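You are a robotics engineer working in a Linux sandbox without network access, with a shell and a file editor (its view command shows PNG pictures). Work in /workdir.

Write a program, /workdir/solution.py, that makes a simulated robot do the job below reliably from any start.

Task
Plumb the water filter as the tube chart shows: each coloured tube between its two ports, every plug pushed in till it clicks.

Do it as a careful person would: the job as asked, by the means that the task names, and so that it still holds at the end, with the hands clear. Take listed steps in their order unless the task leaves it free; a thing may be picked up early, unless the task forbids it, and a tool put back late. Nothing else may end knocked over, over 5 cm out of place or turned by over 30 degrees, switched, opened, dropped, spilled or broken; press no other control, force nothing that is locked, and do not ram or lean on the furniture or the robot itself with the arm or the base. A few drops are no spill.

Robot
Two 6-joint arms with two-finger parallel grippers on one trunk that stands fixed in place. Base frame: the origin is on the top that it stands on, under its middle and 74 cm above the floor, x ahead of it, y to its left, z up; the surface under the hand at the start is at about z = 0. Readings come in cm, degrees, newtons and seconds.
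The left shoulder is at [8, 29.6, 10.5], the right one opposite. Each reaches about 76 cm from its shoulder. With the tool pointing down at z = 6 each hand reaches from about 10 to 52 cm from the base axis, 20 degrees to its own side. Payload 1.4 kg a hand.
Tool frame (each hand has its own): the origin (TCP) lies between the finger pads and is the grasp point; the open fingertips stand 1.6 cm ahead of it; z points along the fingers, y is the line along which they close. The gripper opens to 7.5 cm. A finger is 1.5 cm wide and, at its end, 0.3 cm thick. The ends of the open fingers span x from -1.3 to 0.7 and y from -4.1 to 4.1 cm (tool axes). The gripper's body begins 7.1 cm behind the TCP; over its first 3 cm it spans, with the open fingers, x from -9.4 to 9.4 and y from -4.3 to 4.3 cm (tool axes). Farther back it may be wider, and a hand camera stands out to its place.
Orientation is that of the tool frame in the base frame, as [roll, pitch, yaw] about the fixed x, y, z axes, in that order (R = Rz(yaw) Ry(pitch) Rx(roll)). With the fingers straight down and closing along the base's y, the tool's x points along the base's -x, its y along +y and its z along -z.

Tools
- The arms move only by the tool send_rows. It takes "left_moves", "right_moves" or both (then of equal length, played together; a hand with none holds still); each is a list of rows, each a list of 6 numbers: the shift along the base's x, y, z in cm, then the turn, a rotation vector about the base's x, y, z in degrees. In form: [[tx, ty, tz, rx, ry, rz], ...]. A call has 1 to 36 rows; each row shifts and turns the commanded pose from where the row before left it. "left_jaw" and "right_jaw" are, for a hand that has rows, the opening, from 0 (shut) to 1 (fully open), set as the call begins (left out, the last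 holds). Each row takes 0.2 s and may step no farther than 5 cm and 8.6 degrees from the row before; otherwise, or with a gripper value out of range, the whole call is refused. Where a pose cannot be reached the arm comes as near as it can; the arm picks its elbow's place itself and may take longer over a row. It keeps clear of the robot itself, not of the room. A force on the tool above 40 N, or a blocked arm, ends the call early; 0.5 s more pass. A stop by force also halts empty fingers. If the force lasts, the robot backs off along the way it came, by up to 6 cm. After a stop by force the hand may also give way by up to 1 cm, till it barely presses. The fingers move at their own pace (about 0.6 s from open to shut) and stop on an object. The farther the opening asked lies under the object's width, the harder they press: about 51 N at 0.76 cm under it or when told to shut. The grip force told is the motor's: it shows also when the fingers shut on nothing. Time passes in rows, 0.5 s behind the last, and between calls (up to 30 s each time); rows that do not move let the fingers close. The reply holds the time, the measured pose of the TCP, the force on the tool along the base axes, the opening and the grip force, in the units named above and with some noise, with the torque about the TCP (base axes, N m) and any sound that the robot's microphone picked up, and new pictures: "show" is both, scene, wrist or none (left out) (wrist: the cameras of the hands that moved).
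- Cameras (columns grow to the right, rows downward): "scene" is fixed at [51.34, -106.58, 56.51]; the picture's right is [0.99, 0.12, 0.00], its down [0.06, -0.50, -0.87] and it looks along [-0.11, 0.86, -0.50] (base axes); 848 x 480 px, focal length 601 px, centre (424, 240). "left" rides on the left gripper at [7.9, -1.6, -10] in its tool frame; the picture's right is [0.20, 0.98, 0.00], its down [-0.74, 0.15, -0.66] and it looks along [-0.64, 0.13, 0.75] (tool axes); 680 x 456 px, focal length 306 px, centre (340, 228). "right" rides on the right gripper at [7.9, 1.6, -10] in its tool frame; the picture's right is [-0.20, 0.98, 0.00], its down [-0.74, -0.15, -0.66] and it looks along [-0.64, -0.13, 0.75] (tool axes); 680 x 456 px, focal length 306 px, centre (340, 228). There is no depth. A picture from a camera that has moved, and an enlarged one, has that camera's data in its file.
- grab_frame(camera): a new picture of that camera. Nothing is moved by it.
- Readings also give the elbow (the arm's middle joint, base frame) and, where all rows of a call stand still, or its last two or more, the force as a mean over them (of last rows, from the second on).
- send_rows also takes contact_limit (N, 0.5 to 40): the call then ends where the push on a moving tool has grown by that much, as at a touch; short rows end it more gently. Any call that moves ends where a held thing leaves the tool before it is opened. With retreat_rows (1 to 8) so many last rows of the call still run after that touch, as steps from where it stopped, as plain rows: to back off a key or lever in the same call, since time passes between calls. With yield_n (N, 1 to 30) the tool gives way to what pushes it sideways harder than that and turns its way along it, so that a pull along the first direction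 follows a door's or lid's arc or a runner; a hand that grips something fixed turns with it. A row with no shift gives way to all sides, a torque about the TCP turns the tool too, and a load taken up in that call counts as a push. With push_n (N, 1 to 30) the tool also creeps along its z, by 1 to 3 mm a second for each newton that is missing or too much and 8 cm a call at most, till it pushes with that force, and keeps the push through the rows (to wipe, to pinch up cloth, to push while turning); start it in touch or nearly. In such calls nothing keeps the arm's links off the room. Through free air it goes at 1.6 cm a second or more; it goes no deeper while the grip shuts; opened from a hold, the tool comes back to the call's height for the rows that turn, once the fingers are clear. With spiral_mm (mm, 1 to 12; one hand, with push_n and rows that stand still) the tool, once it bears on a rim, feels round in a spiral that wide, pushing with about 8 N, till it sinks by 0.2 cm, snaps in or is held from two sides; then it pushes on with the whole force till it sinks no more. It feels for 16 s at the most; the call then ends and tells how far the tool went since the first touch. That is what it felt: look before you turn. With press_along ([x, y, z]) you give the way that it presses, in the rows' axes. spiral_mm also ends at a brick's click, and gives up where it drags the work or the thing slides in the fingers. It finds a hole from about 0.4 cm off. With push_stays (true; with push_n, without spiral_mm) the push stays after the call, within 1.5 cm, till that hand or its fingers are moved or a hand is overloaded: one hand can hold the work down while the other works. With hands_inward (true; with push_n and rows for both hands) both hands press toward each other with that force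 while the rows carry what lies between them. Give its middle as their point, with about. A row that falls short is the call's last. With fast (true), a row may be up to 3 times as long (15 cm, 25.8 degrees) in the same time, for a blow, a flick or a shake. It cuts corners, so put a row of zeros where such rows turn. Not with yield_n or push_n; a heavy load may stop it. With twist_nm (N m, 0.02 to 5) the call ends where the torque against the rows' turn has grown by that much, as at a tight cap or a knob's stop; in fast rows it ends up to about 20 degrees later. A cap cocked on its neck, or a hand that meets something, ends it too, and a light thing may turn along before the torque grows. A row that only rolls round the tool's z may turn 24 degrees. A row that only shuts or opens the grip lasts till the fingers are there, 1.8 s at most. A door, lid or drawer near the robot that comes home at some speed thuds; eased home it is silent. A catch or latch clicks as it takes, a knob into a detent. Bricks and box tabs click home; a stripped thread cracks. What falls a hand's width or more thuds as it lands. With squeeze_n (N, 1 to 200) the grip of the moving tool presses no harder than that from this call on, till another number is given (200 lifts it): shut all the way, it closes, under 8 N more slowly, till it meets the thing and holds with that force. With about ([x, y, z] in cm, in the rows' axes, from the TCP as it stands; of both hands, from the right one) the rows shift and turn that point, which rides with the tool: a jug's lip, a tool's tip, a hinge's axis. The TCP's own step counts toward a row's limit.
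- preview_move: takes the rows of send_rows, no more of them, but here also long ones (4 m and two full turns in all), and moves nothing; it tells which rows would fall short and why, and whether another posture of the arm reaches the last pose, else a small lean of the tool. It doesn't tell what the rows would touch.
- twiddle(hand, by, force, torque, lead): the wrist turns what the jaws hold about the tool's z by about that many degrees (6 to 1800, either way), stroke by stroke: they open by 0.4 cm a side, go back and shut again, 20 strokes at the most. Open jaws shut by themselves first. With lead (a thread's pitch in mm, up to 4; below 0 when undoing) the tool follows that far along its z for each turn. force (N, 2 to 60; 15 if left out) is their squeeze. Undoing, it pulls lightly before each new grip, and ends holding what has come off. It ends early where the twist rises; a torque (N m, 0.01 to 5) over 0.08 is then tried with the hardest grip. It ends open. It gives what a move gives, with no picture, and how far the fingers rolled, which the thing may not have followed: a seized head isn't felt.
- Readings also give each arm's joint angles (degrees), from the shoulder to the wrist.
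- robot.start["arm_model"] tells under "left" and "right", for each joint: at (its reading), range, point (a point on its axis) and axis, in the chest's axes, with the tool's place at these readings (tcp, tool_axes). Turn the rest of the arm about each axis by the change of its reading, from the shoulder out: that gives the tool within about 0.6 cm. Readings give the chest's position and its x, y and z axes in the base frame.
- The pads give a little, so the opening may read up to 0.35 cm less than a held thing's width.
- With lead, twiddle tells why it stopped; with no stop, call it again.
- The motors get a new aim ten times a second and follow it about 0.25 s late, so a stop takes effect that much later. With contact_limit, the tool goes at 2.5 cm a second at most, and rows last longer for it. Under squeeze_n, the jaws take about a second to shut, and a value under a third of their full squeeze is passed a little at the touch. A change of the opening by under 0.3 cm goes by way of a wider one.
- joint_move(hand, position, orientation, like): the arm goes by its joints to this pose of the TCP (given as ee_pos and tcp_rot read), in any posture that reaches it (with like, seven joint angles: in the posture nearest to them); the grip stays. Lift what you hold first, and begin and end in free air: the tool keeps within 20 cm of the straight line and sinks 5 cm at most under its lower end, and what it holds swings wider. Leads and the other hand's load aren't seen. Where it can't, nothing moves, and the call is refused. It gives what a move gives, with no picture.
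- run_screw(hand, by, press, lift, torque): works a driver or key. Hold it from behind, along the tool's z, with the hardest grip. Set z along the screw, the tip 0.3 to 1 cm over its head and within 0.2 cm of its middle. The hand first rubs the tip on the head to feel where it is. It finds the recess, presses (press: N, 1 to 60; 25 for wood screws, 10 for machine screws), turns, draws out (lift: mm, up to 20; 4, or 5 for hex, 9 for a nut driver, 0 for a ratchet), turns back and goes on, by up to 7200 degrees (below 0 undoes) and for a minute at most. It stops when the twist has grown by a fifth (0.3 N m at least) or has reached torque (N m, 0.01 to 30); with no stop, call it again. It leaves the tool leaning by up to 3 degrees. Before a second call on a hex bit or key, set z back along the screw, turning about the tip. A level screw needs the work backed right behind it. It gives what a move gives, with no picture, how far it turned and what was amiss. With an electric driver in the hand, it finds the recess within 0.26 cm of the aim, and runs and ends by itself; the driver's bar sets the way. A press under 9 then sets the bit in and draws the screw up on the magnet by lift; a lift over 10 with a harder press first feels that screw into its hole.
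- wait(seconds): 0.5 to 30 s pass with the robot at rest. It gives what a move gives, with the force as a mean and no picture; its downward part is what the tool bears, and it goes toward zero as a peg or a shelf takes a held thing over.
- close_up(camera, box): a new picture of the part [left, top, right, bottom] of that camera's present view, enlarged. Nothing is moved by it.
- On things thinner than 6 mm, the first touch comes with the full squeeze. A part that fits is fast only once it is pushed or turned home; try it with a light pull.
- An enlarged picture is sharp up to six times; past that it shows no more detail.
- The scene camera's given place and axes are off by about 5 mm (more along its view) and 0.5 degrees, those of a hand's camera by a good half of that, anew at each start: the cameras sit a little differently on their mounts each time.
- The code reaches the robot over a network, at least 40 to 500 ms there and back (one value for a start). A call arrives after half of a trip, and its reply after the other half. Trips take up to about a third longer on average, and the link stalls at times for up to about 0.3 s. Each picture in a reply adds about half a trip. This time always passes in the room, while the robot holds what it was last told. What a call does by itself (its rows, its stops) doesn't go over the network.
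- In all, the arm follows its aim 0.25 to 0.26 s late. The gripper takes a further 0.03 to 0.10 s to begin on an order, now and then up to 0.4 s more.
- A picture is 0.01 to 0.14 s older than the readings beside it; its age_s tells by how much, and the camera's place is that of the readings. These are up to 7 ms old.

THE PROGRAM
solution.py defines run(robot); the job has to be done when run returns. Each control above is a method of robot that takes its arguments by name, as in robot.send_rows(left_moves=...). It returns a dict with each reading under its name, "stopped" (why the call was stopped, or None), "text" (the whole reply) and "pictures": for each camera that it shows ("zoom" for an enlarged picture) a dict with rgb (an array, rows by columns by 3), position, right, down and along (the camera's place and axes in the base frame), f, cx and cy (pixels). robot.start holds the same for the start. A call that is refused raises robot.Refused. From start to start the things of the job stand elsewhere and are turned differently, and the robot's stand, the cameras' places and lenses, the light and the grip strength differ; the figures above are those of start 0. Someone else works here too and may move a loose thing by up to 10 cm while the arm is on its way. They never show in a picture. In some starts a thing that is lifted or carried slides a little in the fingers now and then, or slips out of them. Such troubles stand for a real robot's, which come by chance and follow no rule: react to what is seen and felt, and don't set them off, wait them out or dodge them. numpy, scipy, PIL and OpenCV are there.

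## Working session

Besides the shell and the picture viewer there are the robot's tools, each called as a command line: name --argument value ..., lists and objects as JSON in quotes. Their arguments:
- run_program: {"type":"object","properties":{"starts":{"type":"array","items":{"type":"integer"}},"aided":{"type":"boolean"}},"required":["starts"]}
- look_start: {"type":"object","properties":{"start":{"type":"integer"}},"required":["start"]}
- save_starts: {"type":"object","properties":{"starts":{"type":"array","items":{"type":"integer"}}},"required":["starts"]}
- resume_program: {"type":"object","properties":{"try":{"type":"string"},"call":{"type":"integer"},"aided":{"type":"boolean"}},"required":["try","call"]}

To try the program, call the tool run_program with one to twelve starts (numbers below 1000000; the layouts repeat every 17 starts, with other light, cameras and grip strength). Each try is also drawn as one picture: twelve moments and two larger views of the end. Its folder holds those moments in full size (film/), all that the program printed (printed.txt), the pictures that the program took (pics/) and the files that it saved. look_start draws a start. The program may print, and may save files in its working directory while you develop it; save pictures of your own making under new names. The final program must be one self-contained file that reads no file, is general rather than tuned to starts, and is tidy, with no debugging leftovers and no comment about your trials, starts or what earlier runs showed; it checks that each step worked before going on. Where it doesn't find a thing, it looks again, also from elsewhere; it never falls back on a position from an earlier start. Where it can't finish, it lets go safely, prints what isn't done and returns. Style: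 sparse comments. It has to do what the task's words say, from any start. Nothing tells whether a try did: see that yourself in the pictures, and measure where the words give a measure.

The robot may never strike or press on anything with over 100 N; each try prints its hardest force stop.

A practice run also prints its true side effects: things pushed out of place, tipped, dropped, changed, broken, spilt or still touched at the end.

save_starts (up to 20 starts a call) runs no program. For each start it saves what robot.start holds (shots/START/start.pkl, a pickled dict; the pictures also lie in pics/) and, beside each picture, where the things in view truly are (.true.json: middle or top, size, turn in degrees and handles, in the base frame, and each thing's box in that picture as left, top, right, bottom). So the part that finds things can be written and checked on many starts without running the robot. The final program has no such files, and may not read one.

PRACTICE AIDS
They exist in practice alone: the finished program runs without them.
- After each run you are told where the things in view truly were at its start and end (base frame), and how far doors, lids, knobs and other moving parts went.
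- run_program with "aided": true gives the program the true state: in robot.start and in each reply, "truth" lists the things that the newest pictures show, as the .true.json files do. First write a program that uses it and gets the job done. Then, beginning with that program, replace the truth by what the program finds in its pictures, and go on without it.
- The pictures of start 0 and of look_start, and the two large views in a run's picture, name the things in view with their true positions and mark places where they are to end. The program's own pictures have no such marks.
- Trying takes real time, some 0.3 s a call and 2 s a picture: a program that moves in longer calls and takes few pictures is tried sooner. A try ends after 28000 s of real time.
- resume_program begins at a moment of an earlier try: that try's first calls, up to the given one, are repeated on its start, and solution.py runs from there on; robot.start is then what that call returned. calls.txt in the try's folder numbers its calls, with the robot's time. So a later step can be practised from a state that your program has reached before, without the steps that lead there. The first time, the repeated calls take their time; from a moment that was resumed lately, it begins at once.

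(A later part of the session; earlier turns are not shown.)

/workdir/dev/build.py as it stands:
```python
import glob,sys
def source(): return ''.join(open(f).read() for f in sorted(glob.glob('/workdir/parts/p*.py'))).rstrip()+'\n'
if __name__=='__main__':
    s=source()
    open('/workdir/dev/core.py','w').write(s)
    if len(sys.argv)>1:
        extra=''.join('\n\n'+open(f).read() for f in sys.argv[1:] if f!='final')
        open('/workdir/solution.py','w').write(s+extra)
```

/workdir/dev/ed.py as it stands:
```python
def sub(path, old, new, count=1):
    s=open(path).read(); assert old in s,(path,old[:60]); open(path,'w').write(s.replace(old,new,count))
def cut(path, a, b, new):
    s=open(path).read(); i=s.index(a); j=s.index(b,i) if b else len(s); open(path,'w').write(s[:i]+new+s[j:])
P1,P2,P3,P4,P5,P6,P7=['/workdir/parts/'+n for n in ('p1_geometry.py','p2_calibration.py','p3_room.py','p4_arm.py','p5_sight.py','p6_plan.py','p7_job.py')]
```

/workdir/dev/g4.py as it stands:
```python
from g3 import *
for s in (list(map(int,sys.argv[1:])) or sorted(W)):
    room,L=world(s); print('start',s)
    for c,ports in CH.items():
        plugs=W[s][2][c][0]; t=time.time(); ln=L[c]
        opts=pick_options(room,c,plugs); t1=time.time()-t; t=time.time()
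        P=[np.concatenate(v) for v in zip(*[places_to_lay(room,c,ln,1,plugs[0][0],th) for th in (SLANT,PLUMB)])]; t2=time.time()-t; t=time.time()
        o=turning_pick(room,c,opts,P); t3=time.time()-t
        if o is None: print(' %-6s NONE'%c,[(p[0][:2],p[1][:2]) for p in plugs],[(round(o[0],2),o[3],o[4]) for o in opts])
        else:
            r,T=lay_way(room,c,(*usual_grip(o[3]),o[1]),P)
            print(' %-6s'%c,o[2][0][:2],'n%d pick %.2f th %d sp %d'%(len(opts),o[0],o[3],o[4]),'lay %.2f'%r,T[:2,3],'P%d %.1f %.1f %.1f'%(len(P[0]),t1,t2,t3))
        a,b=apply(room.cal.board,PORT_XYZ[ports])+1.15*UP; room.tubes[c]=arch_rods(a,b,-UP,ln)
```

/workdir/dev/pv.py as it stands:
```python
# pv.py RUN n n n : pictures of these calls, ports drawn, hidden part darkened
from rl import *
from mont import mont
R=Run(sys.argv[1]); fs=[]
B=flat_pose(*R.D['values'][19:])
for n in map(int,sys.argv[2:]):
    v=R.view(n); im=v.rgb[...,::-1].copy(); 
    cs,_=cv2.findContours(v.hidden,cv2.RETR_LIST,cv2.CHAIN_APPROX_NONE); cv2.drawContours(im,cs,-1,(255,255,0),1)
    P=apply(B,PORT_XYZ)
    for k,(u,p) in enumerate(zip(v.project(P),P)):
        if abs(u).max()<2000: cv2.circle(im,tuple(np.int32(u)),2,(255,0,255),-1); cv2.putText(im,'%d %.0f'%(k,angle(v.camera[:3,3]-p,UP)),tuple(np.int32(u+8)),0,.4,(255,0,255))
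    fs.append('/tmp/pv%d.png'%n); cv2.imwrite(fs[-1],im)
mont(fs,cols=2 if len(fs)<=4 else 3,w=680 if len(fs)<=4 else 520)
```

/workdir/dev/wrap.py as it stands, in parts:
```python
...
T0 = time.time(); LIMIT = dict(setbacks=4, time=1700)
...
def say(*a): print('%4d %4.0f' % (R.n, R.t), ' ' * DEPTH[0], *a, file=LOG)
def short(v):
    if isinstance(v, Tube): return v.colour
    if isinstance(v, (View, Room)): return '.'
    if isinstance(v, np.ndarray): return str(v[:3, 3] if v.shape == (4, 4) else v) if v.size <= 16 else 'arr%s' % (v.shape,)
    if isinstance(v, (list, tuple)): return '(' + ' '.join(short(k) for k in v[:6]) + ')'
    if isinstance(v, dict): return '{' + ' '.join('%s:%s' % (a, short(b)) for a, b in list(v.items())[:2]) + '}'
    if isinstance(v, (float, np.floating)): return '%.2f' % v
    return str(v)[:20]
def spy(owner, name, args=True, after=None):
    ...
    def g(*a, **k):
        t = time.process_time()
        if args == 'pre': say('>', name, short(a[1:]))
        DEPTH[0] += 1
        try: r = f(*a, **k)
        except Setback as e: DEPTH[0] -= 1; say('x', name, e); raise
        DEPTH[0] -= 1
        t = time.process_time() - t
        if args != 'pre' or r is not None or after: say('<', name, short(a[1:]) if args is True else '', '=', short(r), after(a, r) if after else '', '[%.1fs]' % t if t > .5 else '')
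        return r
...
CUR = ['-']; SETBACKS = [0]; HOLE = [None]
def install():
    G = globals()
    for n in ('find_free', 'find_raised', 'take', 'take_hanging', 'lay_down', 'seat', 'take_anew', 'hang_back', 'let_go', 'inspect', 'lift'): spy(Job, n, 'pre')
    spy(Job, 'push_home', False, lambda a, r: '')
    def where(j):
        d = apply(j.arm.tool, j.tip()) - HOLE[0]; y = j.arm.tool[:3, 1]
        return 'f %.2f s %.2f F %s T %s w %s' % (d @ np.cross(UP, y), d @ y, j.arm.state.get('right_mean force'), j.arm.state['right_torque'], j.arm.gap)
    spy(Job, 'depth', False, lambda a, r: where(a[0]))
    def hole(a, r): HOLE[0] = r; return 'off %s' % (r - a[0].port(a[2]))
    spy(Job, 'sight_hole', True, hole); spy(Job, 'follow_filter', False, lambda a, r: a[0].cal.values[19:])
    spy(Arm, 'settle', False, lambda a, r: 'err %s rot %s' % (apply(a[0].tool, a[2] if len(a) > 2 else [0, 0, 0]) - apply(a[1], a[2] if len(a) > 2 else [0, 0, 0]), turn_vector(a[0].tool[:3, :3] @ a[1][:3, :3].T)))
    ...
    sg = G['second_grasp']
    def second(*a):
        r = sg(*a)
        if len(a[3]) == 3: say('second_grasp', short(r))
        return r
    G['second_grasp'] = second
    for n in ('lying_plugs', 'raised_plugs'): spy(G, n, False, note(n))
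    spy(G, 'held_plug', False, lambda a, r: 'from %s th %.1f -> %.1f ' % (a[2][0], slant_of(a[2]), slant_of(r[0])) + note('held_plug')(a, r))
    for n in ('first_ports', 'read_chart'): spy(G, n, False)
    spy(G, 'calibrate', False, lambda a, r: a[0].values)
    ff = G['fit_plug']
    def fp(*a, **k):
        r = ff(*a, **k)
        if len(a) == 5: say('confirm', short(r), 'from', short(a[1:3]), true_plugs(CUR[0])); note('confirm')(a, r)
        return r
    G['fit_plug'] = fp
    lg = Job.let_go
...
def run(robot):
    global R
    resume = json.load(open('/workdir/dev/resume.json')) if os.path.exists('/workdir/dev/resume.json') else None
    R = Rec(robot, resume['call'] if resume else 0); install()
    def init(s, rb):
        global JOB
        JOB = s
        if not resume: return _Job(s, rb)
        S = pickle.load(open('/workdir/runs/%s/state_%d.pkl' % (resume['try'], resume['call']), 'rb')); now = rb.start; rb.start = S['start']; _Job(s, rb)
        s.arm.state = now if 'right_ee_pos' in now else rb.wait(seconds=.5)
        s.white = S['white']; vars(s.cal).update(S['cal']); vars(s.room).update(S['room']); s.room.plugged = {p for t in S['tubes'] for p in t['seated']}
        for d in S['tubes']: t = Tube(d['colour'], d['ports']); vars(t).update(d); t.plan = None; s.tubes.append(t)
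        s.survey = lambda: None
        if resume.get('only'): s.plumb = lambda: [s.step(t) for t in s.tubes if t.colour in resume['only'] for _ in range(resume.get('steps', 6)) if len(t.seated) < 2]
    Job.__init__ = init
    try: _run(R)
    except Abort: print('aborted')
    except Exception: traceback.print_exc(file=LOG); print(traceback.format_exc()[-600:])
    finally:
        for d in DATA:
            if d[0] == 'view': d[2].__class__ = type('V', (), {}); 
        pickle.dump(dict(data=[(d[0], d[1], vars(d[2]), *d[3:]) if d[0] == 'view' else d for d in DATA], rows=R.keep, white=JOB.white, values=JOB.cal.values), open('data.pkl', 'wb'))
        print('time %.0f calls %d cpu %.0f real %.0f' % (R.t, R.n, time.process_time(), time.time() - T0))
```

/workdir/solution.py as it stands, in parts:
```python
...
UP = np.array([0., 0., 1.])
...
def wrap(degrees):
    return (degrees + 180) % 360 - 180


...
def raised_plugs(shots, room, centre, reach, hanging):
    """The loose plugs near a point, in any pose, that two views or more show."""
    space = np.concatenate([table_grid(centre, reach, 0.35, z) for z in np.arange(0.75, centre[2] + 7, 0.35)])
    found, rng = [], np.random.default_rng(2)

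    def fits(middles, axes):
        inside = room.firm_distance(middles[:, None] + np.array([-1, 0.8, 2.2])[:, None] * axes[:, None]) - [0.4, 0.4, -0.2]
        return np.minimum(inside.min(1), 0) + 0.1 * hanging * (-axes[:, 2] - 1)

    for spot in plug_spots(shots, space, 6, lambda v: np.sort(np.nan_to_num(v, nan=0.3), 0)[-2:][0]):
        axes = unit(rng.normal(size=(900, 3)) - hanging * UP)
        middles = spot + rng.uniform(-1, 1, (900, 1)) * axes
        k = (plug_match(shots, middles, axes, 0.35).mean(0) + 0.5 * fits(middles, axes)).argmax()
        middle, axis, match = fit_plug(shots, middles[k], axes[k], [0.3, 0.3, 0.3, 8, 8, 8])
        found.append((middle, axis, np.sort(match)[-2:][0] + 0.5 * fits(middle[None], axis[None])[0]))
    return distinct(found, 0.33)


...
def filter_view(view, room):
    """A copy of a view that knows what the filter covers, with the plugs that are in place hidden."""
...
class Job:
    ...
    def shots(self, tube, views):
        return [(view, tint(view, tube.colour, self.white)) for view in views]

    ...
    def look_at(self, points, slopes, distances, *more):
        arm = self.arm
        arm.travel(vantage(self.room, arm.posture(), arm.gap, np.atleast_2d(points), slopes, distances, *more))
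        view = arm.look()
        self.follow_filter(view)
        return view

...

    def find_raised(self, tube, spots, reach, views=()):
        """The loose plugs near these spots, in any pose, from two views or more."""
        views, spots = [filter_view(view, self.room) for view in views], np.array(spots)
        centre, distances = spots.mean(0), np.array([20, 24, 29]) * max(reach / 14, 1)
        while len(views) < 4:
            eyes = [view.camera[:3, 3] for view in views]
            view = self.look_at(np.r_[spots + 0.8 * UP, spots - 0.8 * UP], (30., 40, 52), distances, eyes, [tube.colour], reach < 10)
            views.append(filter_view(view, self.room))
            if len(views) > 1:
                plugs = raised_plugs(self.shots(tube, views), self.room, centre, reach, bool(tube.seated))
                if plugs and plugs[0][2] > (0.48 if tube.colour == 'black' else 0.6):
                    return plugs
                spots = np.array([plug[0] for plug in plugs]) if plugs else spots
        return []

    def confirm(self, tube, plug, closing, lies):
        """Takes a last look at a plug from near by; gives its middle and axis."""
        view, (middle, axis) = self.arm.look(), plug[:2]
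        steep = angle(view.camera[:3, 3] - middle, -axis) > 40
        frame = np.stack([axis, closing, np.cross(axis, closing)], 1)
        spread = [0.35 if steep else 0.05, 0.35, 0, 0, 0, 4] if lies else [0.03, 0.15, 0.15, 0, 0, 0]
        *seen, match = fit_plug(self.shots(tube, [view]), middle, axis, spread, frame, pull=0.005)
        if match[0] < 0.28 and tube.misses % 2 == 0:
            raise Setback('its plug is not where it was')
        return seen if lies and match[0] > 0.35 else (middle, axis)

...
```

```bash
cd /workdir/dev; cat > /tmp/e1.py <<'E'
import sys; sys.path.insert(0,'/workdir/dev')
from ed import *
cut(P7,"    def find_raised","    def confirm",'''    def find_raised(self, tube, spots, reach, views=()):
        """The loose plugs near these spots, in any pose, from two views or more."""
        views, spots = [filter_view(view, self.room) for view in views], np.array(spots)
        centre, near = spots.mean(0), reach < 10
        for sure in (None, 0.58, 0.5, 0.44)[len(views):]:
            eyes = [view.camera[:3, 3] for view in views]
            view = self.look_at(np.r_[spots + 0.8 * UP, spots - 0.8 * UP], (30., 40, 52) if near else (15., 30, 45),
                                (20, 24, 29) if near else (26, 31, 36), eyes, [tube.colour], near)
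            views.append(filter_view(view, self.room))
            if sure:
                plugs = raised_plugs(self.shots(tube, views), self.room, centre, reach, bool(tube.seated))
                if plugs and plugs[0][2] > sure - 0.1 * (tube.colour == 'black'):
                    return plugs
                spots = np.array([plug[0] for plug in plugs]) if plugs else spots
        return []

''')
sub(P5,"np.arange(0.75, centre[2] + 7, 0.35)","np.arange(0.75, 10.5, 0.35)")
sub(P5,"return np.minimum(inside.min(1), 0) + 0.1 * hanging * (-axes[:, 2] - 1)","return np.minimum(inside.min(1), 0) + 0.1 * hanging * (-axes[:, 2] - 1) - 0.3 * np.maximum(middles[:, 2] - 9.5, 0)")
sub('/workdir/dev/wrap.py',"    for n in ('first_ports', 'read_chart')","    spy(G, 'pick_options', False, lambda a, r: [(round(float(o[0]), 2), int(o[1]), int(o[3]), int(o[4])) for o in r[:5]]); spy(G, 'lay_way', False) if 0 else None\n    for n in ('first_ports', 'read_chart')")
sub('/workdir/dev/wrap.py',"say('<', name, short(a[1:]) if args is True else '', '=', short(r),","say('<', name, short(a[1:]) if args is True else '', '=', short(r) if name != 'pick_options' else '',")
sub('/workdir/dev/wrap.py',"print('time %.0f calls %d cpu %.0f real %.0f' % (R.t, R.n, time.process_time(), time.time() - T0))","import resource; print('time %.0f calls %d cpu %.0f real %.0f mem %d' % (R.t, R.n, time.process_time(), time.time() - T0, resource.getrusage(0).ru_maxrss / 1000))")
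sub('/workdir/dev/wrap.py',"def install():\n","def install():\n    cv2.setNumThreads(1)\n")
E
python3 /tmp/e1.py; python3 build.py wrap.py; python3 -c "import py_compile;py_compile.compile('/workdir/solution.py')"; free -m; (setsid nohup vmstat -t 20 400 > /tmp/vm.txt 2>&1 &)
```

```text
               total        used        free      shared  buff/cache   available
Mem:            3987         360        3535          13         311        3627
Swap:              0           0           0
```

run_program --starts '[2,5,6,9,0,13]' --aided true

```text
start 2: the program ran to its end; ended at 801 s after 354 calls; force stops 0; side effects: none; picture: runs/023_start2/film.png
truly, at the start (base frame, cm): red tube middle [38.3, -61.5, 0.4]; red tube plug middle [33.8, -53.3, 0.8], turned 16.0 degrees; red tube plug middle [38.9, -52.2, 0.8], turned -172.0 degrees; orange tube middle [46.1, 9.3, 0.4]; orange tube plug middle [44.4, -0.7, 0.8], turned 175.0 degrees; orange tube plug middle [49.5, -0.2, 0.8], turned 16.0 degrees; yellow tube middle [18.7, -61.7, 0.4]; yellow tube plug middle [15.3, -52.2, 0.8], turned 10.0 degrees; yellow tube plug middle [20.4, -51.7, 0.8], turned -179.0 degrees; green tube middle [21.2, 10.5, 0.4]; blue tube middle [34.9, 6.3, 0.5]; blue tube plug middle [32.6, -0.7, 0.8], turned 178.0 degrees; black tube middle [53.3, -59.7, 0.4]; black tube plug middle [51.9, -49.5, 0.8], turned -2.0 degrees; black tube plug middle [57.1, -50.2, 0.8], turned 169.0 degrees; water filter unit middle [33.9, -26.4, 3.0], turned -94.0 degrees
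truly, at the end (base frame, cm): red tube middle [36.3, -12.4, 15.3]; red tube plug middle [42.7, -16.2, 6.9], turned 80.0 degrees; red tube plug middle [29.7, -9.0, 6.9], turned 96.0 degrees; orange tube middle [34.2, -19.1, 15.8]; orange tube plug middle [25.9, -15.4, 7.0], turned -98.0 degrees; orange tube plug middle [42.3, -23.2, 6.9], turned -107.0 degrees; yellow tube middle [34.0, -26.1, 16.0]; yellow tube plug middle [41.9, -30.2, 6.9], turned 74.0 degrees; yellow tube plug middle [25.6, -22.4, 7.4], turned 75.0 degrees; green tube middle [38.8, -35.3, 15.4]; green tube plug middle [38.7, -34.8, 4.6], turned -132.0 degrees; green tube plug middle [41.5, -38.3, 6.9], turned -132.0 degrees; blue tube middle [34.9, 6.3, 0.5]; blue tube plug middle [32.6, -0.7, 0.8], turned 178.0 degrees; black tube middle [53.3, -59.7, 0.4]; black tube plug middle [51.9, -49.5, 0.8], turned -2.0 degrees
orange tube: the fingers missed its plug
orange tube: its plug did not find the hole
green tube: the hand was stopped
green tube: the hand was stopped
aborted
time 801 calls 354 cpu 135 real 1353 mem 541

start 5: the program ran to its end; ended at 910 s after 396 calls; force stops 0; side effects: none; picture: runs/023_start5/film.png
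truly, at the start (base frame, cm): red tube middle [37.0, -66.4, 0.4]; red tube plug middle [34.4, -57.5, 0.8], turned 3.0 degrees; red tube plug middle [39.6, -57.5, 0.8], turned 175.0 degrees; orange tube middle [46.5, 13.5, 0.4]; orange tube plug middle [44.1, 3.7, 0.8], turned 171.0 degrees; orange tube plug middle [49.3, 3.8, 0.8], turned 12.0 degrees; yellow tube middle [23.9, -66.6, 0.4]; yellow tube plug middle [22.2, -56.7, 0.8], turned -1.0 degrees; yellow tube plug middle [27.4, -57.2, 0.8], turned 170.0 degrees; green tube middle [29.6, 11.4, 0.4]; green tube plug middle [28.5, 1.2, 0.8], turned -15.0 degrees; blue tube middle [39.2, 8.2, 0.5]; blue tube plug middle [34.1, 3.0, 0.8], turned 152.0 degrees; black tube middle [46.7, -66.7, 0.4]; black tube plug middle [42.9, -57.2, 0.8], turned 12.0 degrees; black tube plug middle [48.1, -56.5, 0.8], turned -177.0 degrees
truly, at the end (base frame, cm): red tube middle [38.9, -13.9, 15.3]; red tube plug middle [45.2, -17.9, 6.9], turned 83.0 degrees; red tube plug middle [32.4, -10.4, 6.9], turned 99.0 degrees; orange tube middle [36.7, -20.5, 15.8]; orange tube plug middle [28.4, -16.7, 7.0], turned -99.0 degrees; orange tube plug middle [44.7, -24.9, 6.9], turned -96.0 degrees; yellow tube middle [36.2, -27.5, 15.8]; yellow tube plug middle [44.1, -31.9, 6.9], turned 75.0 degrees; yellow tube plug middle [27.9, -23.6, 7.0], turned 74.0 degrees; green tube middle [30.2, -33.7, 15.3]; green tube plug middle [27.2, -30.6, 6.9], turned -135.0 degrees; green tube plug middle [30.4, -34.1, 4.4], turned -136.0 degrees; blue tube middle [39.1, 8.2, 0.5]; blue tube plug middle [34.1, 3.0, 0.8], turned 153.0 degrees; black tube middle [46.7, -66.7, 0.4]; black tube plug middle [42.9, -57.2, 0.8], turned 12.0 degrees
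red tube: the fingers missed its plug
orange tube: its plug did not find the hole
green tube: the hand was stopped
green tube: the hand was stopped
aborted
time 910 calls 396 cpu 129 real 1556 mem 591

start 6: the program ran to its end; ended at 401 s after 167 calls; force stops 0; side effects: none; picture: runs/023_start6/film.png
truly, at the start (base frame, cm): red tube middle [63.7, -44.1, 0.4]; red tube plug middle [57.8, -36.9, 0.8], turned 27.0 degrees; red tube plug middle [62.5, -34.9, 0.8], turned -161.0 degrees; orange tube middle [19.0, 16.0, 0.4]; orange tube plug middle [27.2, 10.1, 0.8], turned -122.0 degrees; orange tube plug middle [29.0, 14.9, 0.8], turned 80.0 degrees; yellow tube middle [57.5, -49.3, 0.4]; yellow tube plug middle [49.5, -43.2, 0.8], turned 42.0 degrees; yellow tube plug middle [53.6, -40.0, 0.8], turned -147.0 degrees; green tube middle [9.6, 2.0, 0.6]; green tube plug middle [4.9, -7.0, 0.7], turned 168.0 degrees; green tube plug middle [9.4, -8.1, 0.7], turned 165.0 degrees; blue tube middle [13.3, 2.4, 0.8]; blue tube plug middle [20.0, -0.7, 0.8], turned 60.0 degrees; blue tube plug middle [20.2, 4.7, 0.8], turned 90.0 degrees; black tube middle [74.6, -31.2, 0.4]
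truly, at the end (base frame, cm): red tube middle [31.8, -1.6, 15.3]; red tube plug middle [38.7, 1.0, 6.9], turned 110.0 degrees; red tube plug middle [24.9, -4.5, 6.9], turned 122.0 degrees; orange tube middle [31.1, -10.8, 15.4]; orange tube plug middle [27.3, -11.6, 6.9], turned -82.0 degrees; orange tube plug middle [31.9, -11.3, 4.7], turned -83.0 degrees; yellow tube middle [57.5, -49.3, 0.4]; yellow tube plug middle [49.5, -43.2, 0.8], turned 42.0 degrees; yellow tube plug middle [53.6, -40.0, 0.8], turned -147.0 degrees; green tube middle [9.6, 2.0, 0.6]; green tube plug middle [4.9, -7.0, 0.7], turned 168.0 degrees; green tube plug middle [9.4, -8.1, 0.7], turned 165.0 degrees; blue tube middle [13.3, 2.4, 0.8]; blue tube plug middle [20.0, -0.7, 0.8], turned 60.0 degrees; blue tube plug middle [20.2, 4.7, 0.8], turned 90.0 degrees; black tube middle [74.6, -31.2, 0.4]
red tube: a pose is out of reach
orange tube: the hand was stopped
orange tube: the hand was stopped
orange tube: the hand was stopped
aborted
time 401 calls 167 cpu 83 real 637 mem 494

start 9: the program ran to its end; ended at 494 s after 227 calls; force stops 0; side effects: orange tube is still touched; picture: runs/023_start9/film.png
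truly, at the start (base frame, cm): red tube middle [67.9, -39.8, 1.0]; red tube plug middle [58.9, -37.4, 0.8], turned -101.0 degrees; red tube plug middle [61.0, -33.8, 0.7], turned -115.0 degrees; orange tube middle [29.5, 25.4, 0.4]; orange tube plug middle [30.2, 15.4, 0.8], turned -171.0 degrees; orange tube plug middle [35.1, 17.1, 0.8], turned 30.0 degrees; yellow tube middle [55.6, -53.0, 0.4]; yellow tube plug middle [51.1, -43.9, 0.8], turned 16.0 degrees; yellow tube plug middle [56.2, -42.9, 0.8], turned -173.0 degrees; green tube middle [10.1, 8.4, 0.4]; green tube plug middle [10.5, -1.8, 0.8], turned -169.0 degrees; blue tube middle [20.5, 13.8, 0.5]; blue tube plug middle [22.4, 6.8, 0.8], turned -148.0 degrees; black tube middle [72.5, -36.6, 0.6]; black tube plug middle [65.9, -29.0, 0.8], turned -124.0 degrees; black tube plug middle [69.5, -26.8, 0.7], turned -149.0 degrees
truly, at the end (base frame, cm): red tube middle [26.1, -5.9, 15.3]; red tube plug middle [33.1, -3.4, 7.0], turned 117.0 degrees; red tube plug middle [19.4, -9.0, 7.0], turned 129.0 degrees; orange tube middle [25.6, -13.3, 14.9]; orange tube plug middle [21.9, -16.0, 6.9], turned -82.0 degrees; orange tube plug middle [26.9, -15.0, 4.2], turned -74.0 degrees; yellow tube middle [55.6, -53.0, 0.4]; yellow tube plug middle [51.1, -43.9, 0.8], turned 16.0 degrees; yellow tube plug middle [56.2, -42.9, 0.8], turned -173.0 degrees; green tube middle [10.1, 8.4, 0.4]; green tube plug middle [10.5, -1.8, 0.8], turned -169.0 degrees; green tube plug middle [15.5, -0.3, 0.8], turned 23.0 degrees; blue tube middle [20.5, 13.8, 0.5]; blue tube plug middle [22.4, 6.8, 0.8], turned -148.0 degrees; blue tube plug middle [26.6, 9.8, 0.8], turned 40.0 degrees; black tube middle [26.7, -37.7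, 0.4]
red tube: its port is not where it was
orange tube: the hand was stopped
orange tube: the hand was stopped
orange tube: its plug is not where it was
aborted
time 494 calls 227 cpu 86 real 826 mem 451

start 0: the program ran to its end; ended at 650 s after 277 calls; force stops 1, the hardest at 40 N; side effects: none; picture: runs/023_start0/film.png
truly, at the start (base frame, cm): red tube middle [57.6, -50.6, 0.4]; red tube plug middle [50.1, -45.1, 0.8], turned 41.0 degrees; red tube plug middle [54.3, -41.9, 0.8], turned -147.0 degrees; orange tube middle [17.2, 17.8, 0.4]; orange tube plug middle [20.6, 8.3, 0.8], turned -156.0 degrees; orange tube plug middle [24.8, 11.3, 0.8], turned 46.0 degrees; yellow tube middle [48.8, -55.0, 0.4]; yellow tube plug middle [40.8, -48.8, 0.8], turned 42.0 degrees; yellow tube plug middle [44.9, -45.7, 0.8], turned -147.0 degrees; green tube plug middle [2.1, -10.4, 0.8], turned 59.0 degrees; blue tube middle [8.1, 1.9, 0.5]; blue tube plug middle [12.5, -4.0, 0.8], turned -127.0 degrees; blue tube plug middle [15.3, 0.4, 0.8], turned 61.0 degrees; black tube middle [70.3, -37.0, 0.4]; black tube plug middle [60.6, -33.7, 0.8], turned 61.0 degrees; black tube plug middle [63.5, -29.4, 0.8], turned -128.0 degrees
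truly, at the end (base frame, cm): red tube middle [20.5, -13.3, 15.3]; red tube plug middle [27.7, -11.3, 6.9], turned 114.0 degrees; red tube plug middle [13.5, -15.7, 6.9], turned 132.0 degrees; orange tube middle [23.9, -19.3, 15.7]; orange tube plug middle [15.5, -22.9, 6.9], turned -81.0 degrees; orange tube plug middle [32.6, -16.4, 6.9], turned -79.0 degrees; yellow tube middle [35.6, -14.7, 11.2]; yellow tube plug middle [37.4, -21.4, 7.0], turned 59.0 degrees; yellow tube plug middle [32.9, -21.3, 2.6], turned 26.0 degrees; blue tube middle [8.1, 1.9, 0.5]; blue tube plug middle [12.5, -4.0, 0.8], turned -127.0 degrees; blue tube plug middle [15.3, 0.4, 0.8], turned 62.0 degrees; black tube middle [70.3, -37.0, 0.4]; black tube plug middle [60.6, -33.7, 0.8], turned 61.0 degrees; black tube plug middle [63.5, -29.4, 0.8], turned -128.0 degrees; water filter unit middle [29.2, -25.1, 3.0], turned -47.0 degrees
yellow tube: the hand was stopped
yellow tube: its second plug is out of reach
Stopped: there is no place to look from
Not done: the yellow tube is not plugged into CARBON OUT
Not done: the green tube is not plugged into PUMP OUT and MEMBRANE IN
Not done: the black tube is not plugged into WASTE and DRAIN
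Not done: the blue tube is not plugged into PURE and TAP
time 649 calls 277 cpu 95 real 1132 mem 418

start 13: the program ran to its end; ended at 557 s after 232 calls; force stops 0; side effects: none; picture: runs/023_start13/film.png
truly, at the start (base frame, cm): red tube middle [63.1, -38.7, 0.4]; red tube plug middle [54.7, -34.6, 0.8], turned 52.0 degrees; red tube plug middle [58.3, -30.8, 0.8], turned -137.0 degrees; orange tube middle [18.4, 19.4, 0.4]; orange tube plug middle [23.5, 10.7, 0.8], turned -145.0 degrees; orange tube plug middle [27.1, 14.4, 0.8], turned 56.0 degrees; yellow tube middle [47.0, -40.4, 0.4]; yellow tube plug middle [36.9, -41.6, 0.8], turned 87.0 degrees; yellow tube plug middle [37.7, -36.4, 0.8], turned -102.0 degrees; green tube middle [-2.3, -7.0, 0.4]; green tube plug middle [5.9, -13.1, 0.8], turned -117.0 degrees; green tube plug middle [7.8, -8.3, 0.8], turned 74.0 degrees; blue tube middle [12.0, 11.4, 0.5]; blue tube plug middle [14.4, 4.5, 0.8], turned -143.0 degrees; blue tube plug middle [18.4, 7.9, 0.8], turned 44.0 degrees; black tube middle [71.5, -30.5, 0.4]
truly, at the end (base frame, cm): red tube middle [31.5, -0.9, 15.3]; red tube plug middle [38.6, 1.2, 6.9], turned 108.0 degrees; red tube plug middle [24.5, -3.7, 6.9], turned 114.0 degrees; orange tube middle [30.5, -10.0, 15.3]; orange tube plug middle [26.6, -10.8, 6.9], turned -84.0 degrees; orange tube plug middle [31.5, -10.6, 4.6], turned -85.0 degrees; yellow tube middle [46.9, -40.4, 0.4]; yellow tube plug middle [36.9, -41.6, 0.8], turned 169.0 degrees; yellow tube plug middle [37.6, -36.4, 0.8], turned -104.0 degrees; green tube middle [-2.3, -7.0, 0.4]; green tube plug middle [5.9, -13.1, 0.8], turned -117.0 degrees; green tube plug middle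 [7.8, -8.3, 0.8], turned 74.0 degrees; blue tube middle [12.0, 11.4, 0.5]; blue tube plug middle [14.4, 4.5, 0.8], turned -143.0 degrees; blue tube plug middle [18.4, 7.9, 0.8], turned 44.0 degrees; black tube middle [71.5, -30.5, 0.4]
red tube: a pose is out of reach
red tube: a pose is out of reach
red tube: its plug did not find the hole
orange tube: its second plug is out of reach
aborted
time 557 calls 232 cpu 91 real 850 mem 410
```

```bash
cd /workdir/runs; awk 'NR>2{print $4}' /tmp/vm.txt | sort -n | head -2; cat > /workdir/dev/lg.sh <<'E'
#!/bin/bash
# lg.sh RUN from to : condensed log
awk -v a=${2:-0} -v b=${3:-9999} '$1>=a && $1<=b' /workdir/runs/$1*/log.txt | grep -vE 'follow_filter|< settle|> lift|< find_free|< find_raised|> find_free|pick_options|< push_home|< grip \([23]|lying_plugs' | sed -E 's/np.int64//g; s/np.float64//g; s/\[ +/[/g; s/ +/ /g; s/ = None//; s/err \[[^]]*\] ?//; s/ T \[[^]]*\]//' | cut -c1-${W:-210}
E
chmod +x /workdir/dev/lg.sh; /workdir/dev/lg.sh 023_start2 17 | grep -v travel
```

```text
 18 70 < first_ports = {1:(2.65 0 10.00) -1:(2.87 11 0.00)} [3.4s]
 18 70 > take (red ([39.3 -52.23 0.75] [-0.22 0.98 0. ] 0.91) 105.00 0.00 (([34.16 -53.36 0.75] [-0.21 0.98 0. ] 0.88)))
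 20 80 confirm ([39.46 -52.26 0.75] [-0.24 0.97 0. ] [0.84]) from ([39.3 -52.23 0.75] [-0.22 0.98 0. ]) [33.8, -53.3, 0.8] y16 t90 [38.9, -52.2, 0.8] y-172 t90
 25 88 < grip (0) = 1.32 
 26 90 > lay_down (red [41.26 -59.36 2.13])
 31 101 == step red [] cpu 40 real 176
 33 103 > take (red ([37.48 -54.48 0.75] [0.74 0.67 0. ] 0.93) -45.00 -7.50 (([41.49 -59.66 0.75] [0.83 0.56 0. ] 0.94)))
 35 112 confirm ([37.53 -54.42 0.75] [0.74 0.67 -0. ] [0.75]) from ([37.48 -54.48 0.75] [0.74 0.67 0. ]) [37.7, -54.8, 0.8] y-32 t90 [41.6, -60.1, 0.8] y112 t90
 39 119 < grip (0) = 1.33 
 41 128 > seat (red 11 0.00 3.50)
 42 128 < sight_hole (red 11) = [42.88 -15.04 6.1 ] off [-0.01 0.05 0. ] 
 43 128 < held_plug = (([-0.16 -0.01 1.67] [-0.72 -0.01 0.69]) 0.56) from [-0.25 0. 1.59] th -44.7 -> -46.3 [42.8, -20.1, 12.7] y80 t2 [38.7, -19.1, 10.7] y80 t11 
 47 136 < depth = 1.06 f -0.29 s 0.01 F [-0.4, 1.52, 5.24] w 1.32 
 47 136 < depth = 1.06 f -0.29 s 0.01 F [-0.4, 1.52, 5.24] w 1.32 
 48 138 ! ['heard: snap'] F [0.1, -0.3, 21.0] at [42.7, -16.67, 7.61]
 48 138 < depth = 2.00 f -0.30 s -0.09 F [0.85, -0.75, 20.99] w 1.32 
 49 140 < depth = 1.35 f -0.02 s 0.10 F [-1.02, -0.25, -5.39] w 1.32 
 52 145 == step red [(11)] cpu 43 real 245
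 52 145 > find_raised (red [[38.6 -14.87 8.6 ]] 7)
 56 151 < raised_plugs = (([38.85 -15.24 8.48] [0.1 -0.18 -0.98] 0.68)) [43.1, -16.0, 6.9] y80 t0 [39.1, -16.1, 8.1] y81 t8 [2.9s]
 56 151 second_grasp (1.99 -35.00 160.00 250.00)
 56 151 > take_hanging (red ([38.85 -15.24 8.48] [0.1 -0.18 -0.98] 0.68) -35.00 160.00)
 58 164 confirm ([38.87 -15.3 8.49] [0.1 -0.18 -0.98] [0.63]) from ([38.85 -15.24 8.48] [0.1 -0.18 -0.98]) [43.1, -16.0, 6.9] y80 t0 [39.1, -16.1, 8.1] y81 t8
 61 172 < grip (0) = 1.32 
 62 176 > seat (red 0 250.00 1.50)
 63 176 < sight_hole (red 0) = [29.72 -7.83 6.1 ] off [-0.01 -0. 0. ] 
 64 176 < held_plug = (([-0.29 -0. 1.49] [-0.63 0.01 0.78]) 0.55) from [-0.37 -0. 1.43] th -35.2 -> -38.9 [43.1, -15.9, 6.9] y80 t1 [27.8, -7.5, 9.8] y97 t3 [0.6s]
 67 182 < depth = 1.08 f -0.11 s 0.09 F [0.57, 1.11, 6.42] w 1.32 
 67 182 < depth = 1.08 f -0.11 s 0.09 F [0.57, 1.11, 6.42] w 1.32 
 68 184 ! ['heard: snap'] F [-0.2, -0.1, 22.5] at [29.38, -7.46, 9.08]
 68 184 < depth = 1.89 f -0.27 s 0.14 F [-0.46, 0.52, 22.77] w 1.32 
 69 186 < depth = 1.40 f 0.04 s 0.05 F [0.17, 0.66, -4.85] w 1.32 
 72 191 == step orange [] cpu 50 real 308
 74 195 < first_ports = {1:(2.92 1 0.00) -1:(2.10 10 0.00)} [2.7s]
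 74 195 > take (orange ([49.16 0.79 0.75] [0.11 -0.99 0. ] 1.01) 120.00 7.50 (([43.99 0.3 0.75] [0.1 -0.99 0. ] 1.00)))
 76 204 confirm ([49.15 0.79 0.75] [0.08 -1. -0. ] [0.78]) from ([49.16 0.79 0.75] [0.11 -0.99 0. ]) [44.4, -0.7, 0.8] y175 t90 [49.5, -0.2, 0.8] y16 t90
 79 209 < grip (0) = 1.32 
 80 212 > lay_down (orange [27.05 -57.6 2.06])
 85 225 == step orange [] cpu 57 real 355
 89 231 > take (orange ([33.78 -47.91 0.75] [-0.81 0.58 0. ] 0.91) 100.00 0.00 (([39.7 -52.42 0.43])))
 91 237 confirm ([34.04 -48.09 0.75] [-0.82 0.57 0. ] [0.88]) from ([33.78 -47.91 0.75] [-0.81 0.58 0. ]) [41.9, -41.4, 1.7] y-157 t90 [33.1, -48.4, 0.8] y-128 t90
 96 244 < grip (0) = 0.02 
 96 244 x take the fingers missed its plug
 96 244 > let_go (orange)
 98 248 == step orange [] cpu 61 real 391
 100 250 > take (orange ([34.6 -47.85 0.75] [-0.89 0.47 0. ] 0.91) 95.00 -7.50 (([42.89 -40.81 0.75] [-0.61 0.79 0. ] 0.77)))
 102 256 confirm ([34.39 -47.54 0.77] [-0.88 0.47 0. ] [0.91]) from ([34.6 -47.85 0.75] [-0.89 0.47 0. ]) [41.2, -40.4, 1.7] y-147 t90 [33.8, -48.2, 0.8] y-120 t90
 107 263 < grip (0) = 1.30 
 108 266 > lay_down (orange [38.18 -52.53 2.13])
 113 279 == step orange [] cpu 64 real 446
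 115 281 > take (orange ([40.75 -57.96 0.75] [0.88 0.48 0. ] 0.96) -45.00 0.00 (([38.19 -53.15 0.75] [0.87 0.5 0. ] 0.94)))
 117 288 confirm ([40.8 -57.83 0.75] [0.87 0.5 0. ] [0.78]) from ([40.75 -57.96 0.75] [0.88 0.48 0. ]) [40.9, -58.4, 0.8] y126 t90 [38.4, -53.5, 0.8] y-167 t90
 121 295 < grip (0) = 1.27 
 123 303 > seat (orange 1 0.00 3.50)
 124 303 < sight_hole (orange 1) = [25.87 -14.19 6.1 ] off [-0.05 0.02 0. ] 
 125 303 < held_plug = (([-0.32 -0.07 1.59] [-0.78 0.01 0.63]) 0.61) from [-0.4 -0. 1.5] th -44.9 -> -51.0 [26.0, -18.9, 12.3] y-95 t2 [30.0, -18.8, 10.2] y-95 t10 
 129 311 < depth = 0.27 f -0.01 s -0.09 F [-0.44, -1.02, 8.71] w 1.27 
 129 311 < depth = 0.27 f -0.01 s -0.09 F [-0.44, -1.02, 8.71] w 1.27 
 132 317 < depth = 0.27 f -0.16 s 0.15 F [-1.07, -0.97, 9.64] w 1.27 
 132 317 < depth = 0.27 f -0.16 s 0.15 F [-1.07, -0.97, 9.64] w 1.27 
 136 324 < depth = 0.90 f -0.37 s 0.01 F [0.7, 2.19, 5.83] w 1.27 
 136 324 < depth = 0.90 f -0.37 s 0.01 F [0.7, 2.19, 5.83] w 1.27 
 137 326 ! ['heard: snap'] F [0.8, 2.7, 20.7] at [25.65, -15.81, 7.75]
 137 326 < depth = 1.81 f -0.42 s -0.11 F [0.76, 3.16, 20.62] w 1.27 
 138 328 < depth = 1.26 f -0.21 s 0.09 F [0.69, 1.84, -6.65] w 1.27 
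 141 333 == step orange [(1)] cpu 67 real 544
 141 333 > find_raised (orange [[30.21 -14.43 8.6 ]] 7)
 145 339 < raised_plugs = (([30.14 -17.29 5. ] [-0.24 -0.1 -0.97] 0.56) ([31.45 -14.5 7.55] [-0.47 -0.23 -0.85] 0.47)) [26.1, -14.9, 7.0] y-96 t2 [30.1, -18.0, 4.8] y-99 t12 [2.7s]
 147 347 < raised_plugs = (([30.07 -17.29 5.09] [-0.19 -0.09 -0.98] 0.56)) [26.1, -14.9, 7.0] y-96 t2 [30.1, -18.0, 4.8] y-99 t12 [2.9s]
 147 347 second_grasp (1.75 -30.00 300.00 350.00)
 147 347 > take_hanging (orange ([30.07 -17.29 5.09] [-0.19 -0.09 -0.98] 0.56) -30.00 300.00)
 149 353 confirm ([30.02 -17.3 5.1 ] [-0.19 -0.09 -0.98] [0.57]) from ([30.07 -17.29 5.09] [-0.19 -0.09 -0.98]) [26.1, -14.9, 7.0] y-96 t2 [30.1, -18.0, 4.8] y-99 t12
 152 359 < grip (0) = 1.32 
 153 363 > seat (orange 10 350.00 1.50)
 154 363 < sight_hole (orange 10) = [42.66 -22.24 6.1 ] off [0.14 -0.16 0. ] 
 155 363 < held_plug = (([-0.2 -0.06 1.42] [-0.43 -0.01 0.9 ]) 0.54) from [-0.26 0. 1.39] th -30.3 -> -25.2 [26.2, -14.9, 7.0] y-97 t2 [41.4, -25.5, 9.8] y-99 t11 [0.6s]
 158 370 < depth = 0.33 f -0.10 s -0.10 F [-0.2, 0.1, 9.79] w 1.31 
 158 370 < depth = 0.33 f -0.10 s -0.10 F [-0.2, 0.1, 9.79] w 1.31 
 162 377 < depth = 0.32 f -0.17 s -0.06 F [0.29, 0.91, 7.9] w 1.31 
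 162 377 < depth = 0.32 f -0.17 s -0.06 F [0.29, 0.91, 7.9] w 1.31 
 165 382 < depth = 0.31 f -0.28 s 0.11 F [0.42, 0.12, 9.61] w 1.31 
 165 382 < depth = 0.31 f -0.28 s 0.11 F [0.42, 0.12, 9.61] w 1.31 
 169 389 < depth = 0.33 f 0.08 s -0.04 F [-1.73, 0.55, 7.22] w 1.31 
 169 389 < depth = 0.33 f 0.08 s -0.04 F [-1.73, 0.55, 7.22] w 1.31 
 173 396 < depth = 0.31 f -0.52 s -0.21 F [-0.35, -0.02, 8.81] w 1.31 
 173 396 < depth = 0.31 f -0.52 s -0.21 F [-0.35, -0.02, 8.81] w 1.31 
 177 403 < depth = 0.32 f 0.05 s 0.30 F [0.36, -0.3, 9.54] w 1.31 
 177 403 < depth = 0.32 f 0.05 s 0.30 F [0.36, -0.3, 9.54] w 1.31 
 181 410 < depth = 0.29 f -0.54 s -0.21 F [0.74, -0.33, 9.78] w 1.31 
 181 410 < depth = 0.29 f -0.54 s -0.21 F [0.74, -0.33, 9.78] w 1.31 
 185 417 < depth = 0.31 f -0.48 s 0.22 F [0.47, 0.0, 8.75] w 1.31 
 185 417 < depth = 0.31 f -0.48 s 0.22 F [0.47, 0.0, 8.75] w 1.31 
 187 421 < depth = 0.30 f -0.00 s 0.31 F [-0.14, 0.23, 7.94] w 1.31 
 187 421 < depth = 0.30 f -0.00 s 0.31 F [-0.14, 0.23, 7.94] w 1.31 
 190 427 < depth = 0.30 f -0.38 s -0.10 F [-0.34, 0.15, 7.92] w 1.31 
 190 427 < depth = 0.30 f -0.38 s -0.10 F [-0.34, 0.15, 7.92] w 1.31 
 191 429 x seat its plug did not find the hole
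 191 429 > let_go (orange)
 191 429 > hang_back (orange)
 195 438 == step orange [(1)] cpu 76 real 764
 195 438 > find_raised (orange [[30.19 -14.7 8.6 ]] 7)
 199 446 < raised_plugs = (([30.07 -17.18 5.36] [-0.31 -0.1 -0.94] 0.54) ([29.21 -15.16 6.03] [-0.45 0.88 -0.12] 0.38)) [26.1, -14.8, 7.0] y-98 t1 [30.0, -18.0, 5.0] y-100 t14 [1.6s]
 201 452 < raised_plugs = (([30. -17.18 5.24] [-0.24 -0.11 -0.96] 0.79)) [26.1, -14.8, 7.0] y-98 t1 [30.0, -18.0, 5.0] y-100 t14 [3.8s]
 201 452 second_grasp (1.86 -35.00 300.00 350.00)
 201 452 > take_hanging (orange ([30. -17.18 5.24] [-0.24 -0.11 -0.96] 0.79) -35.00 300.00)
 203 464 confirm ([29.95 -17.2 5.25] [-0.24 -0.11 -0.96] [0.56]) from ([30. -17.18 5.24] [-0.24 -0.11 -0.96]) [26.1, -14.8, 7.0] y-98 t1 [30.0, -18.0, 5.0] y-100 t14
 206 470 < grip (0) = 1.30 
 207 474 > seat (orange 10 350.00 1.50)
 208 474 < sight_hole (orange 10) = [42.67 -22.24 6.1 ] off [0.14 -0.15 0. ] 
 209 474 < held_plug = (([-0.44 0.04 1.34] [-0.58 -0.01 0.81]) 0.50) from [-0.32 -0. 1.42] th -35.3 -> -35.7 [26.2, -14.9, 7.0] y-98 t2 [41.5, -25.5, 9.8] y-106 t1 
 212 480 < depth = 1.12 f -0.13 s -0.12 F [0.88, 1.16, 4.98] w 1.3 
 212 480 < depth = 1.12 f -0.13 s -0.12 F [0.88, 1.16, 4.98] w 1.3 
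 213 482 ! ['heard: snap'] F [-0.4, -0.6, 19.5] at [42.22, -23.2, 7.68]
 213 482 < depth = 1.99 f -0.25 s -0.21 F [-0.04, -0.64, 20.4] w 1.3 
 214 484 < depth = 1.49 f 0.12 s -0.09 F [-0.65, -1.42, -4.71] w 1.3 
 217 489 == step yellow [] cpu 85 real 842
 219 493 < first_ports = {1:(2.34 2 350.00) -1:(1.26 9 350.00)} [3.1s]
 219 493 > take (yellow ([20.61 -51.68 0.75] [-0.1 1. 0. ] 0.93) 90.00 0.00 (([15.37 -52.15 0.75] [-0.1 0.99 0. ] 0.88)))
 221 502 confirm ([20.81 -51.9 0.75] [-0.1 1. 0. ] [0.92]) from ([20.61 -51.68 0.75] [-0.1 1. 0. ]) [15.3, -52.2, 0.8] y10 t90 [20.4, -51.7, 0.8] y-179 t90
 224 507 < grip (0) = 1.33 
 225 510 > lay_down (yellow [25.56 -55.04 1.85])
 231 523 == step yellow [] cpu 92 real 891
 233 525 > take (yellow ([25.6 -54.85 0.75] [0.97 0.24 0. ] 0.96) -45.00 0.00 (([22.76 -47.43 0.75] [0.91 0.42 0. ] 0.94)))
 235 533 confirm ([25.67 -54.74 0.75] [0.97 0.24 0. ] [0.78]) from ([25.6 -54.85 0.75] [0.97 0.24 0. ]) [22.9, -47.8, 0.8] y-33 t90 [25.7, -55.2, 0.8] y-57 t90
 238 538 < grip (0) = 1.28 
 240 547 > seat (yellow 2 350.00 3.50)
 241 547 < sight_hole (yellow 2) = [25.54 -21.15 6.1 ] off [-0.01 0.05 -0. ] 
 242 547 < held_plug = (([-0.22 0.01 1.61] [-0.78 -0.01 0.63]) 0.58) from [-0.31 0. 1.53] th -44.6 -> -51.2 [28.9, -26.7, 10.1] y79 t10 [24.9, -26.0, 12.2] y79 t1 
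 246 555 < depth = 0.42 f -0.18 s -0.02 F [0.57, -0.52, 8.48] w 1.28 
 246 555 < depth = 0.42 f -0.18 s -0.02 F [0.57, -0.52, 8.48] w 1.28 
 248 559 < depth = 0.41 f 0.01 s 0.01 F [-0.21, -1.51, 9.37] w 1.28 
 248 559 < depth = 0.41 f 0.01 s 0.01 F [-0.21, -1.51, 9.37] w 1.28 
 251 565 < depth = 0.80 f -0.41 s -0.03 F [0.29, 1.25, 7.88] w 1.28 
 251 565 < depth = 0.80 f -0.41 s -0.03 F [0.29, 1.25, 7.88] w 1.28 
 252 567 > take_anew ([25.5 -21.35 6.1 ] 350.00)
 258 576 < grip (0) = 1.33 
 259 578 ! ['heard: snap'] F [-0.9, 10.5, 33.4] at [24.73, -22.18, 7.11]
 259 578 < depth = 2.63 f -0.54 s -0.29 F [-1.29, 11.78, 33.51] w 1.32 
 260 580 < depth = 1.53 f -0.24 s 0.07 F [-0.06, 2.99, 3.71] w 1.32 
 263 585 == step yellow [(2)] cpu 96 real 1018
 263 585 > find_raised (yellow [[29.74 -22.16 8.6 ]
 267 590 < raised_plugs = (([29.38 -24.66 5.8 ] [-0.19 -0.1 -0.98] 0.70) ([28.31 -19.67 8.11] [-0.33 -0.47 -0.82] 0.53)) [29.3, -25.3, 5.4] y74 t10 [25.4, -22.3, 7.4] y77 t1 [2.0s]
 267 590 second_grasp (1.83 -40.00 320.00 340.00)
 267 590 > take_hanging (yellow ([29.38 -24.66 5.8 ] [-0.19 -0.1 -0.98] 0.70) -40.00 320.00)
 269 596 confirm ([29.36 -24.54 5.79] [-0.19 -0.1 -0.98] [0.68]) from ([29.38 -24.66 5.8 ] [-0.19 -0.1 -0.98]) [29.3, -25.3, 5.4] y74 t10 [25.4, -22.3, 7.4] y77 t1
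 271 600 < grip (0) = 1.33 
 272 604 > seat (yellow 9 340.00 1.50)
 273 604 < sight_hole (yellow 9) = [42.05 -29.55 6.1 ] off [0.01 -0.18 0. ] 
 274 604 < held_plug = (([-0.42 0.04 1.4 ] [-0.63 -0.02 0.78]) 0.58) from [-0.4 0. 1.4] th -40.0 -> -39.1 [40.5, -32.7, 9.7] y75 t0 [25.5, -22.4, 7.4] y76 t3 [0.5s]
 277 610 < depth = 1.06 f -0.19 s -0.09 F [1.02, 0.52, 5.61] w 1.33 
 277 610 < depth = 1.06 f -0.19 s -0.09 F [1.02, 0.52, 5.61] w 1.33 
 278 612 ! ['heard: snap'] F [0.7, -0.3, 21.0] at [41.43, -30.57, 7.7]
 278 612 < depth = 1.93 f -0.32 s -0.13 F [-0.29, -0.61, 21.59] w 1.33 
 279 614 < depth = 1.40 f 0.07 s -0.04 F [-1.6, 0.58, -7.3] w 1.33 
 282 619 == step green [] cpu 100 real 1085
 284 630 < first_ports = {-1:(1.51 8 320.00)} [1.1s]
 284 630 > take (green ([17.04 1.81 0.75] [-0.09 -1. 0. ] 0.96) 95.00 0.00 (([22.23 1.34 0.75] [-0.09 -1. 0. ] 0.96)))
 286 638 confirm ([17.09 1.78 0.75] [-0.08 -1. 0. ] [0.93]) from ([17.04 1.81 0.75] [-0.09 -1. 0. ]) [17.5, 0.9, 0.8] y168 t90 [22.7, 0.4, 0.8] y0 t90
 291 645 < grip (0) = 1.32 
 292 648 > lay_down (green [13.77 9.33 2.08])
 297 661 == step green [] cpu 108 real 1143
 299 663 > take (green ([13.61 9.76 0.75] [-0.9 0.43 0. ] 0.91) 65.00 0.00 (([11.16 1.39 0.75] [-0.99 0.15 0. ] 0.91)))
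 301 669 confirm ([13.75 9.76 0.75] [-0.9 0.44 0. ] [1.01]) from ([13.61 9.76 0.75] [-0.9 0.43 0. ]) [13.9, 9.4, 0.8] y-104 t90 [11.3, 1.0, 0.8] y71 t90
 304 674 < grip (0) = 1.34 
 305 677 > lay_down (green [17.03 11.69 1.83])
 310 686 == step green [] cpu 112 real 1180
 312 689 > take (green ([12.41 3.83 0.75] [-0.95 0.32 0. ] 1.00) -45.00 0.00 (([16.55 11.91 0.75] [-0.8 0.6 0. ] 1.01)))
 314 698 confirm ([12.42 3.73 0.75] [-0.95 0.32 0. ] [0.47]) from ([12.41 3.83 0.75] [-0.95 0.32 0. ]) [16.7, 11.5, 0.8] y-119 t90 [12.5, 3.5, 0.8] y63 t90
 317 703 < grip (0) = 1.31 
 320 721 > seat (green 8 320.00 3.50)
 321 721 < sight_hole (green 8) = [41.67 -37.56 6.1 ] off [-0.03 -0.2 0. ] 
 322 721 < held_plug = (([-0.39 -0.01 1.45] [-0.75 0.01 0.66]) 0.57) from [-0.37 0. 1.47] th -44.8 -> -48.5 [36.0, -37.4, 10.2] y-131 t11 [39.1, -40.8, 12.6] y-131 t1 
 325 728 < depth = 1.17 f -0.18 s -0.08 F [1.03, -0.75, 5.83] w 1.31 
 325 728 < depth = 1.17 f -0.18 s -0.08 F [1.03, -0.75, 5.83] w 1.31 
 326 730 ! ['heard: snap'] F [-0.2, -0.9, 20.9] at [40.68, -38.48, 7.41]
 326 730 < depth = 2.01 f -0.30 s -0.16 F [-0.86, -1.07, 21.16] w 1.31 
 327 732 < depth = 1.40 f 0.00 s -0.02 F [-1.22, -0.22, -4.94] w 1.31 
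 330 737 == step green [(8)] cpu 119 real 1271
 330 737 > find_raised (green [[38.54 -34.22 5.25]] 7)
 334 744 < raised_plugs = (([38.24 -33.99 4.64] [0.15 -0.16 -0.98] 0.47) ([42.48 -35.58 8.47] [-0.19 0.15 -0.97] 0.40)) [38.2, -34.8, 4.6] y-132 t10 [41.5, -38.3, 6.9] y-132 t2 [2.7s]
 336 755 < raised_plugs = (([38.25 -34.05 4.76] [0.14 -0.17 -0.98] 0.69)) [38.2, -34.8, 4.6] y-132 t10 [41.5, -38.3, 6.9] y-132 t2 [2.7s]
 336 755 second_grasp (0.10 -45.00 50.00 330.00)
 336 755 > take_hanging (green ([38.25 -34.05 4.76] [0.14 -0.17 -0.98] 0.69) -45.00 50.00)
 338 764 confirm ([38.27 -33.93 4.74] [0.14 -0.17 -0.98] [0.53]) from ([38.25 -34.05 4.76] [0.14 -0.17 -0.98]) [38.3, -34.8, 4.6] y-132 t10 [41.5, -38.3, 6.9] y-132 t2
 339 768 ! stopped in row 6 (right hand): the force on the tool changed by as much as was asked; the commanded pose now l [] F [0.4, -0.9, -0.2] at [37.12, -35.89, 6.98]
 339 768 x take_hanging the hand was stopped
 339 768 > let_go (green)
 341 772 == step green [(8)] cpu 129 real 1311
 341 772 > find_raised (green [[38.25 -34.05 4.76]] 7)
 345 777 < raised_plugs = (([38.48 -33.96 4.83] [0.18 -0.12 -0.98] 0.67)) [38.4, -34.8, 4.6] y-132 t10 [41.5, -38.3, 6.9] y-132 t2 [2.7s]
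 345 777 second_grasp (-0.32 -20.00 90.00 330.00)
 345 777 > take_hanging (green ([38.48 -33.96 4.83] [0.18 -0.12 -0.98] 0.67) -20.00 90.00)
 347 784 confirm ([38.45 -34.07 4.83] [0.18 -0.12 -0.98] [0.58]) from ([38.48 -33.96 4.83] [0.18 -0.12 -0.98]) [38.4, -34.8, 4.6] y-132 t10 [41.5, -38.3, 6.9] y-132 t2
 348 788 ! stopped in row 7 (right hand): the force on the tool changed by as much as was asked; the commanded pose now l [] F [0.7, 1.0, 1.1] at [37.13, -36.59, 6.87]
 348 788 x take_hanging the hand was stopped
 348 788 > let_go (green)
 350 792 > inspect ()
 354 801 == step green [(8)] cpu 135 real 1353
```

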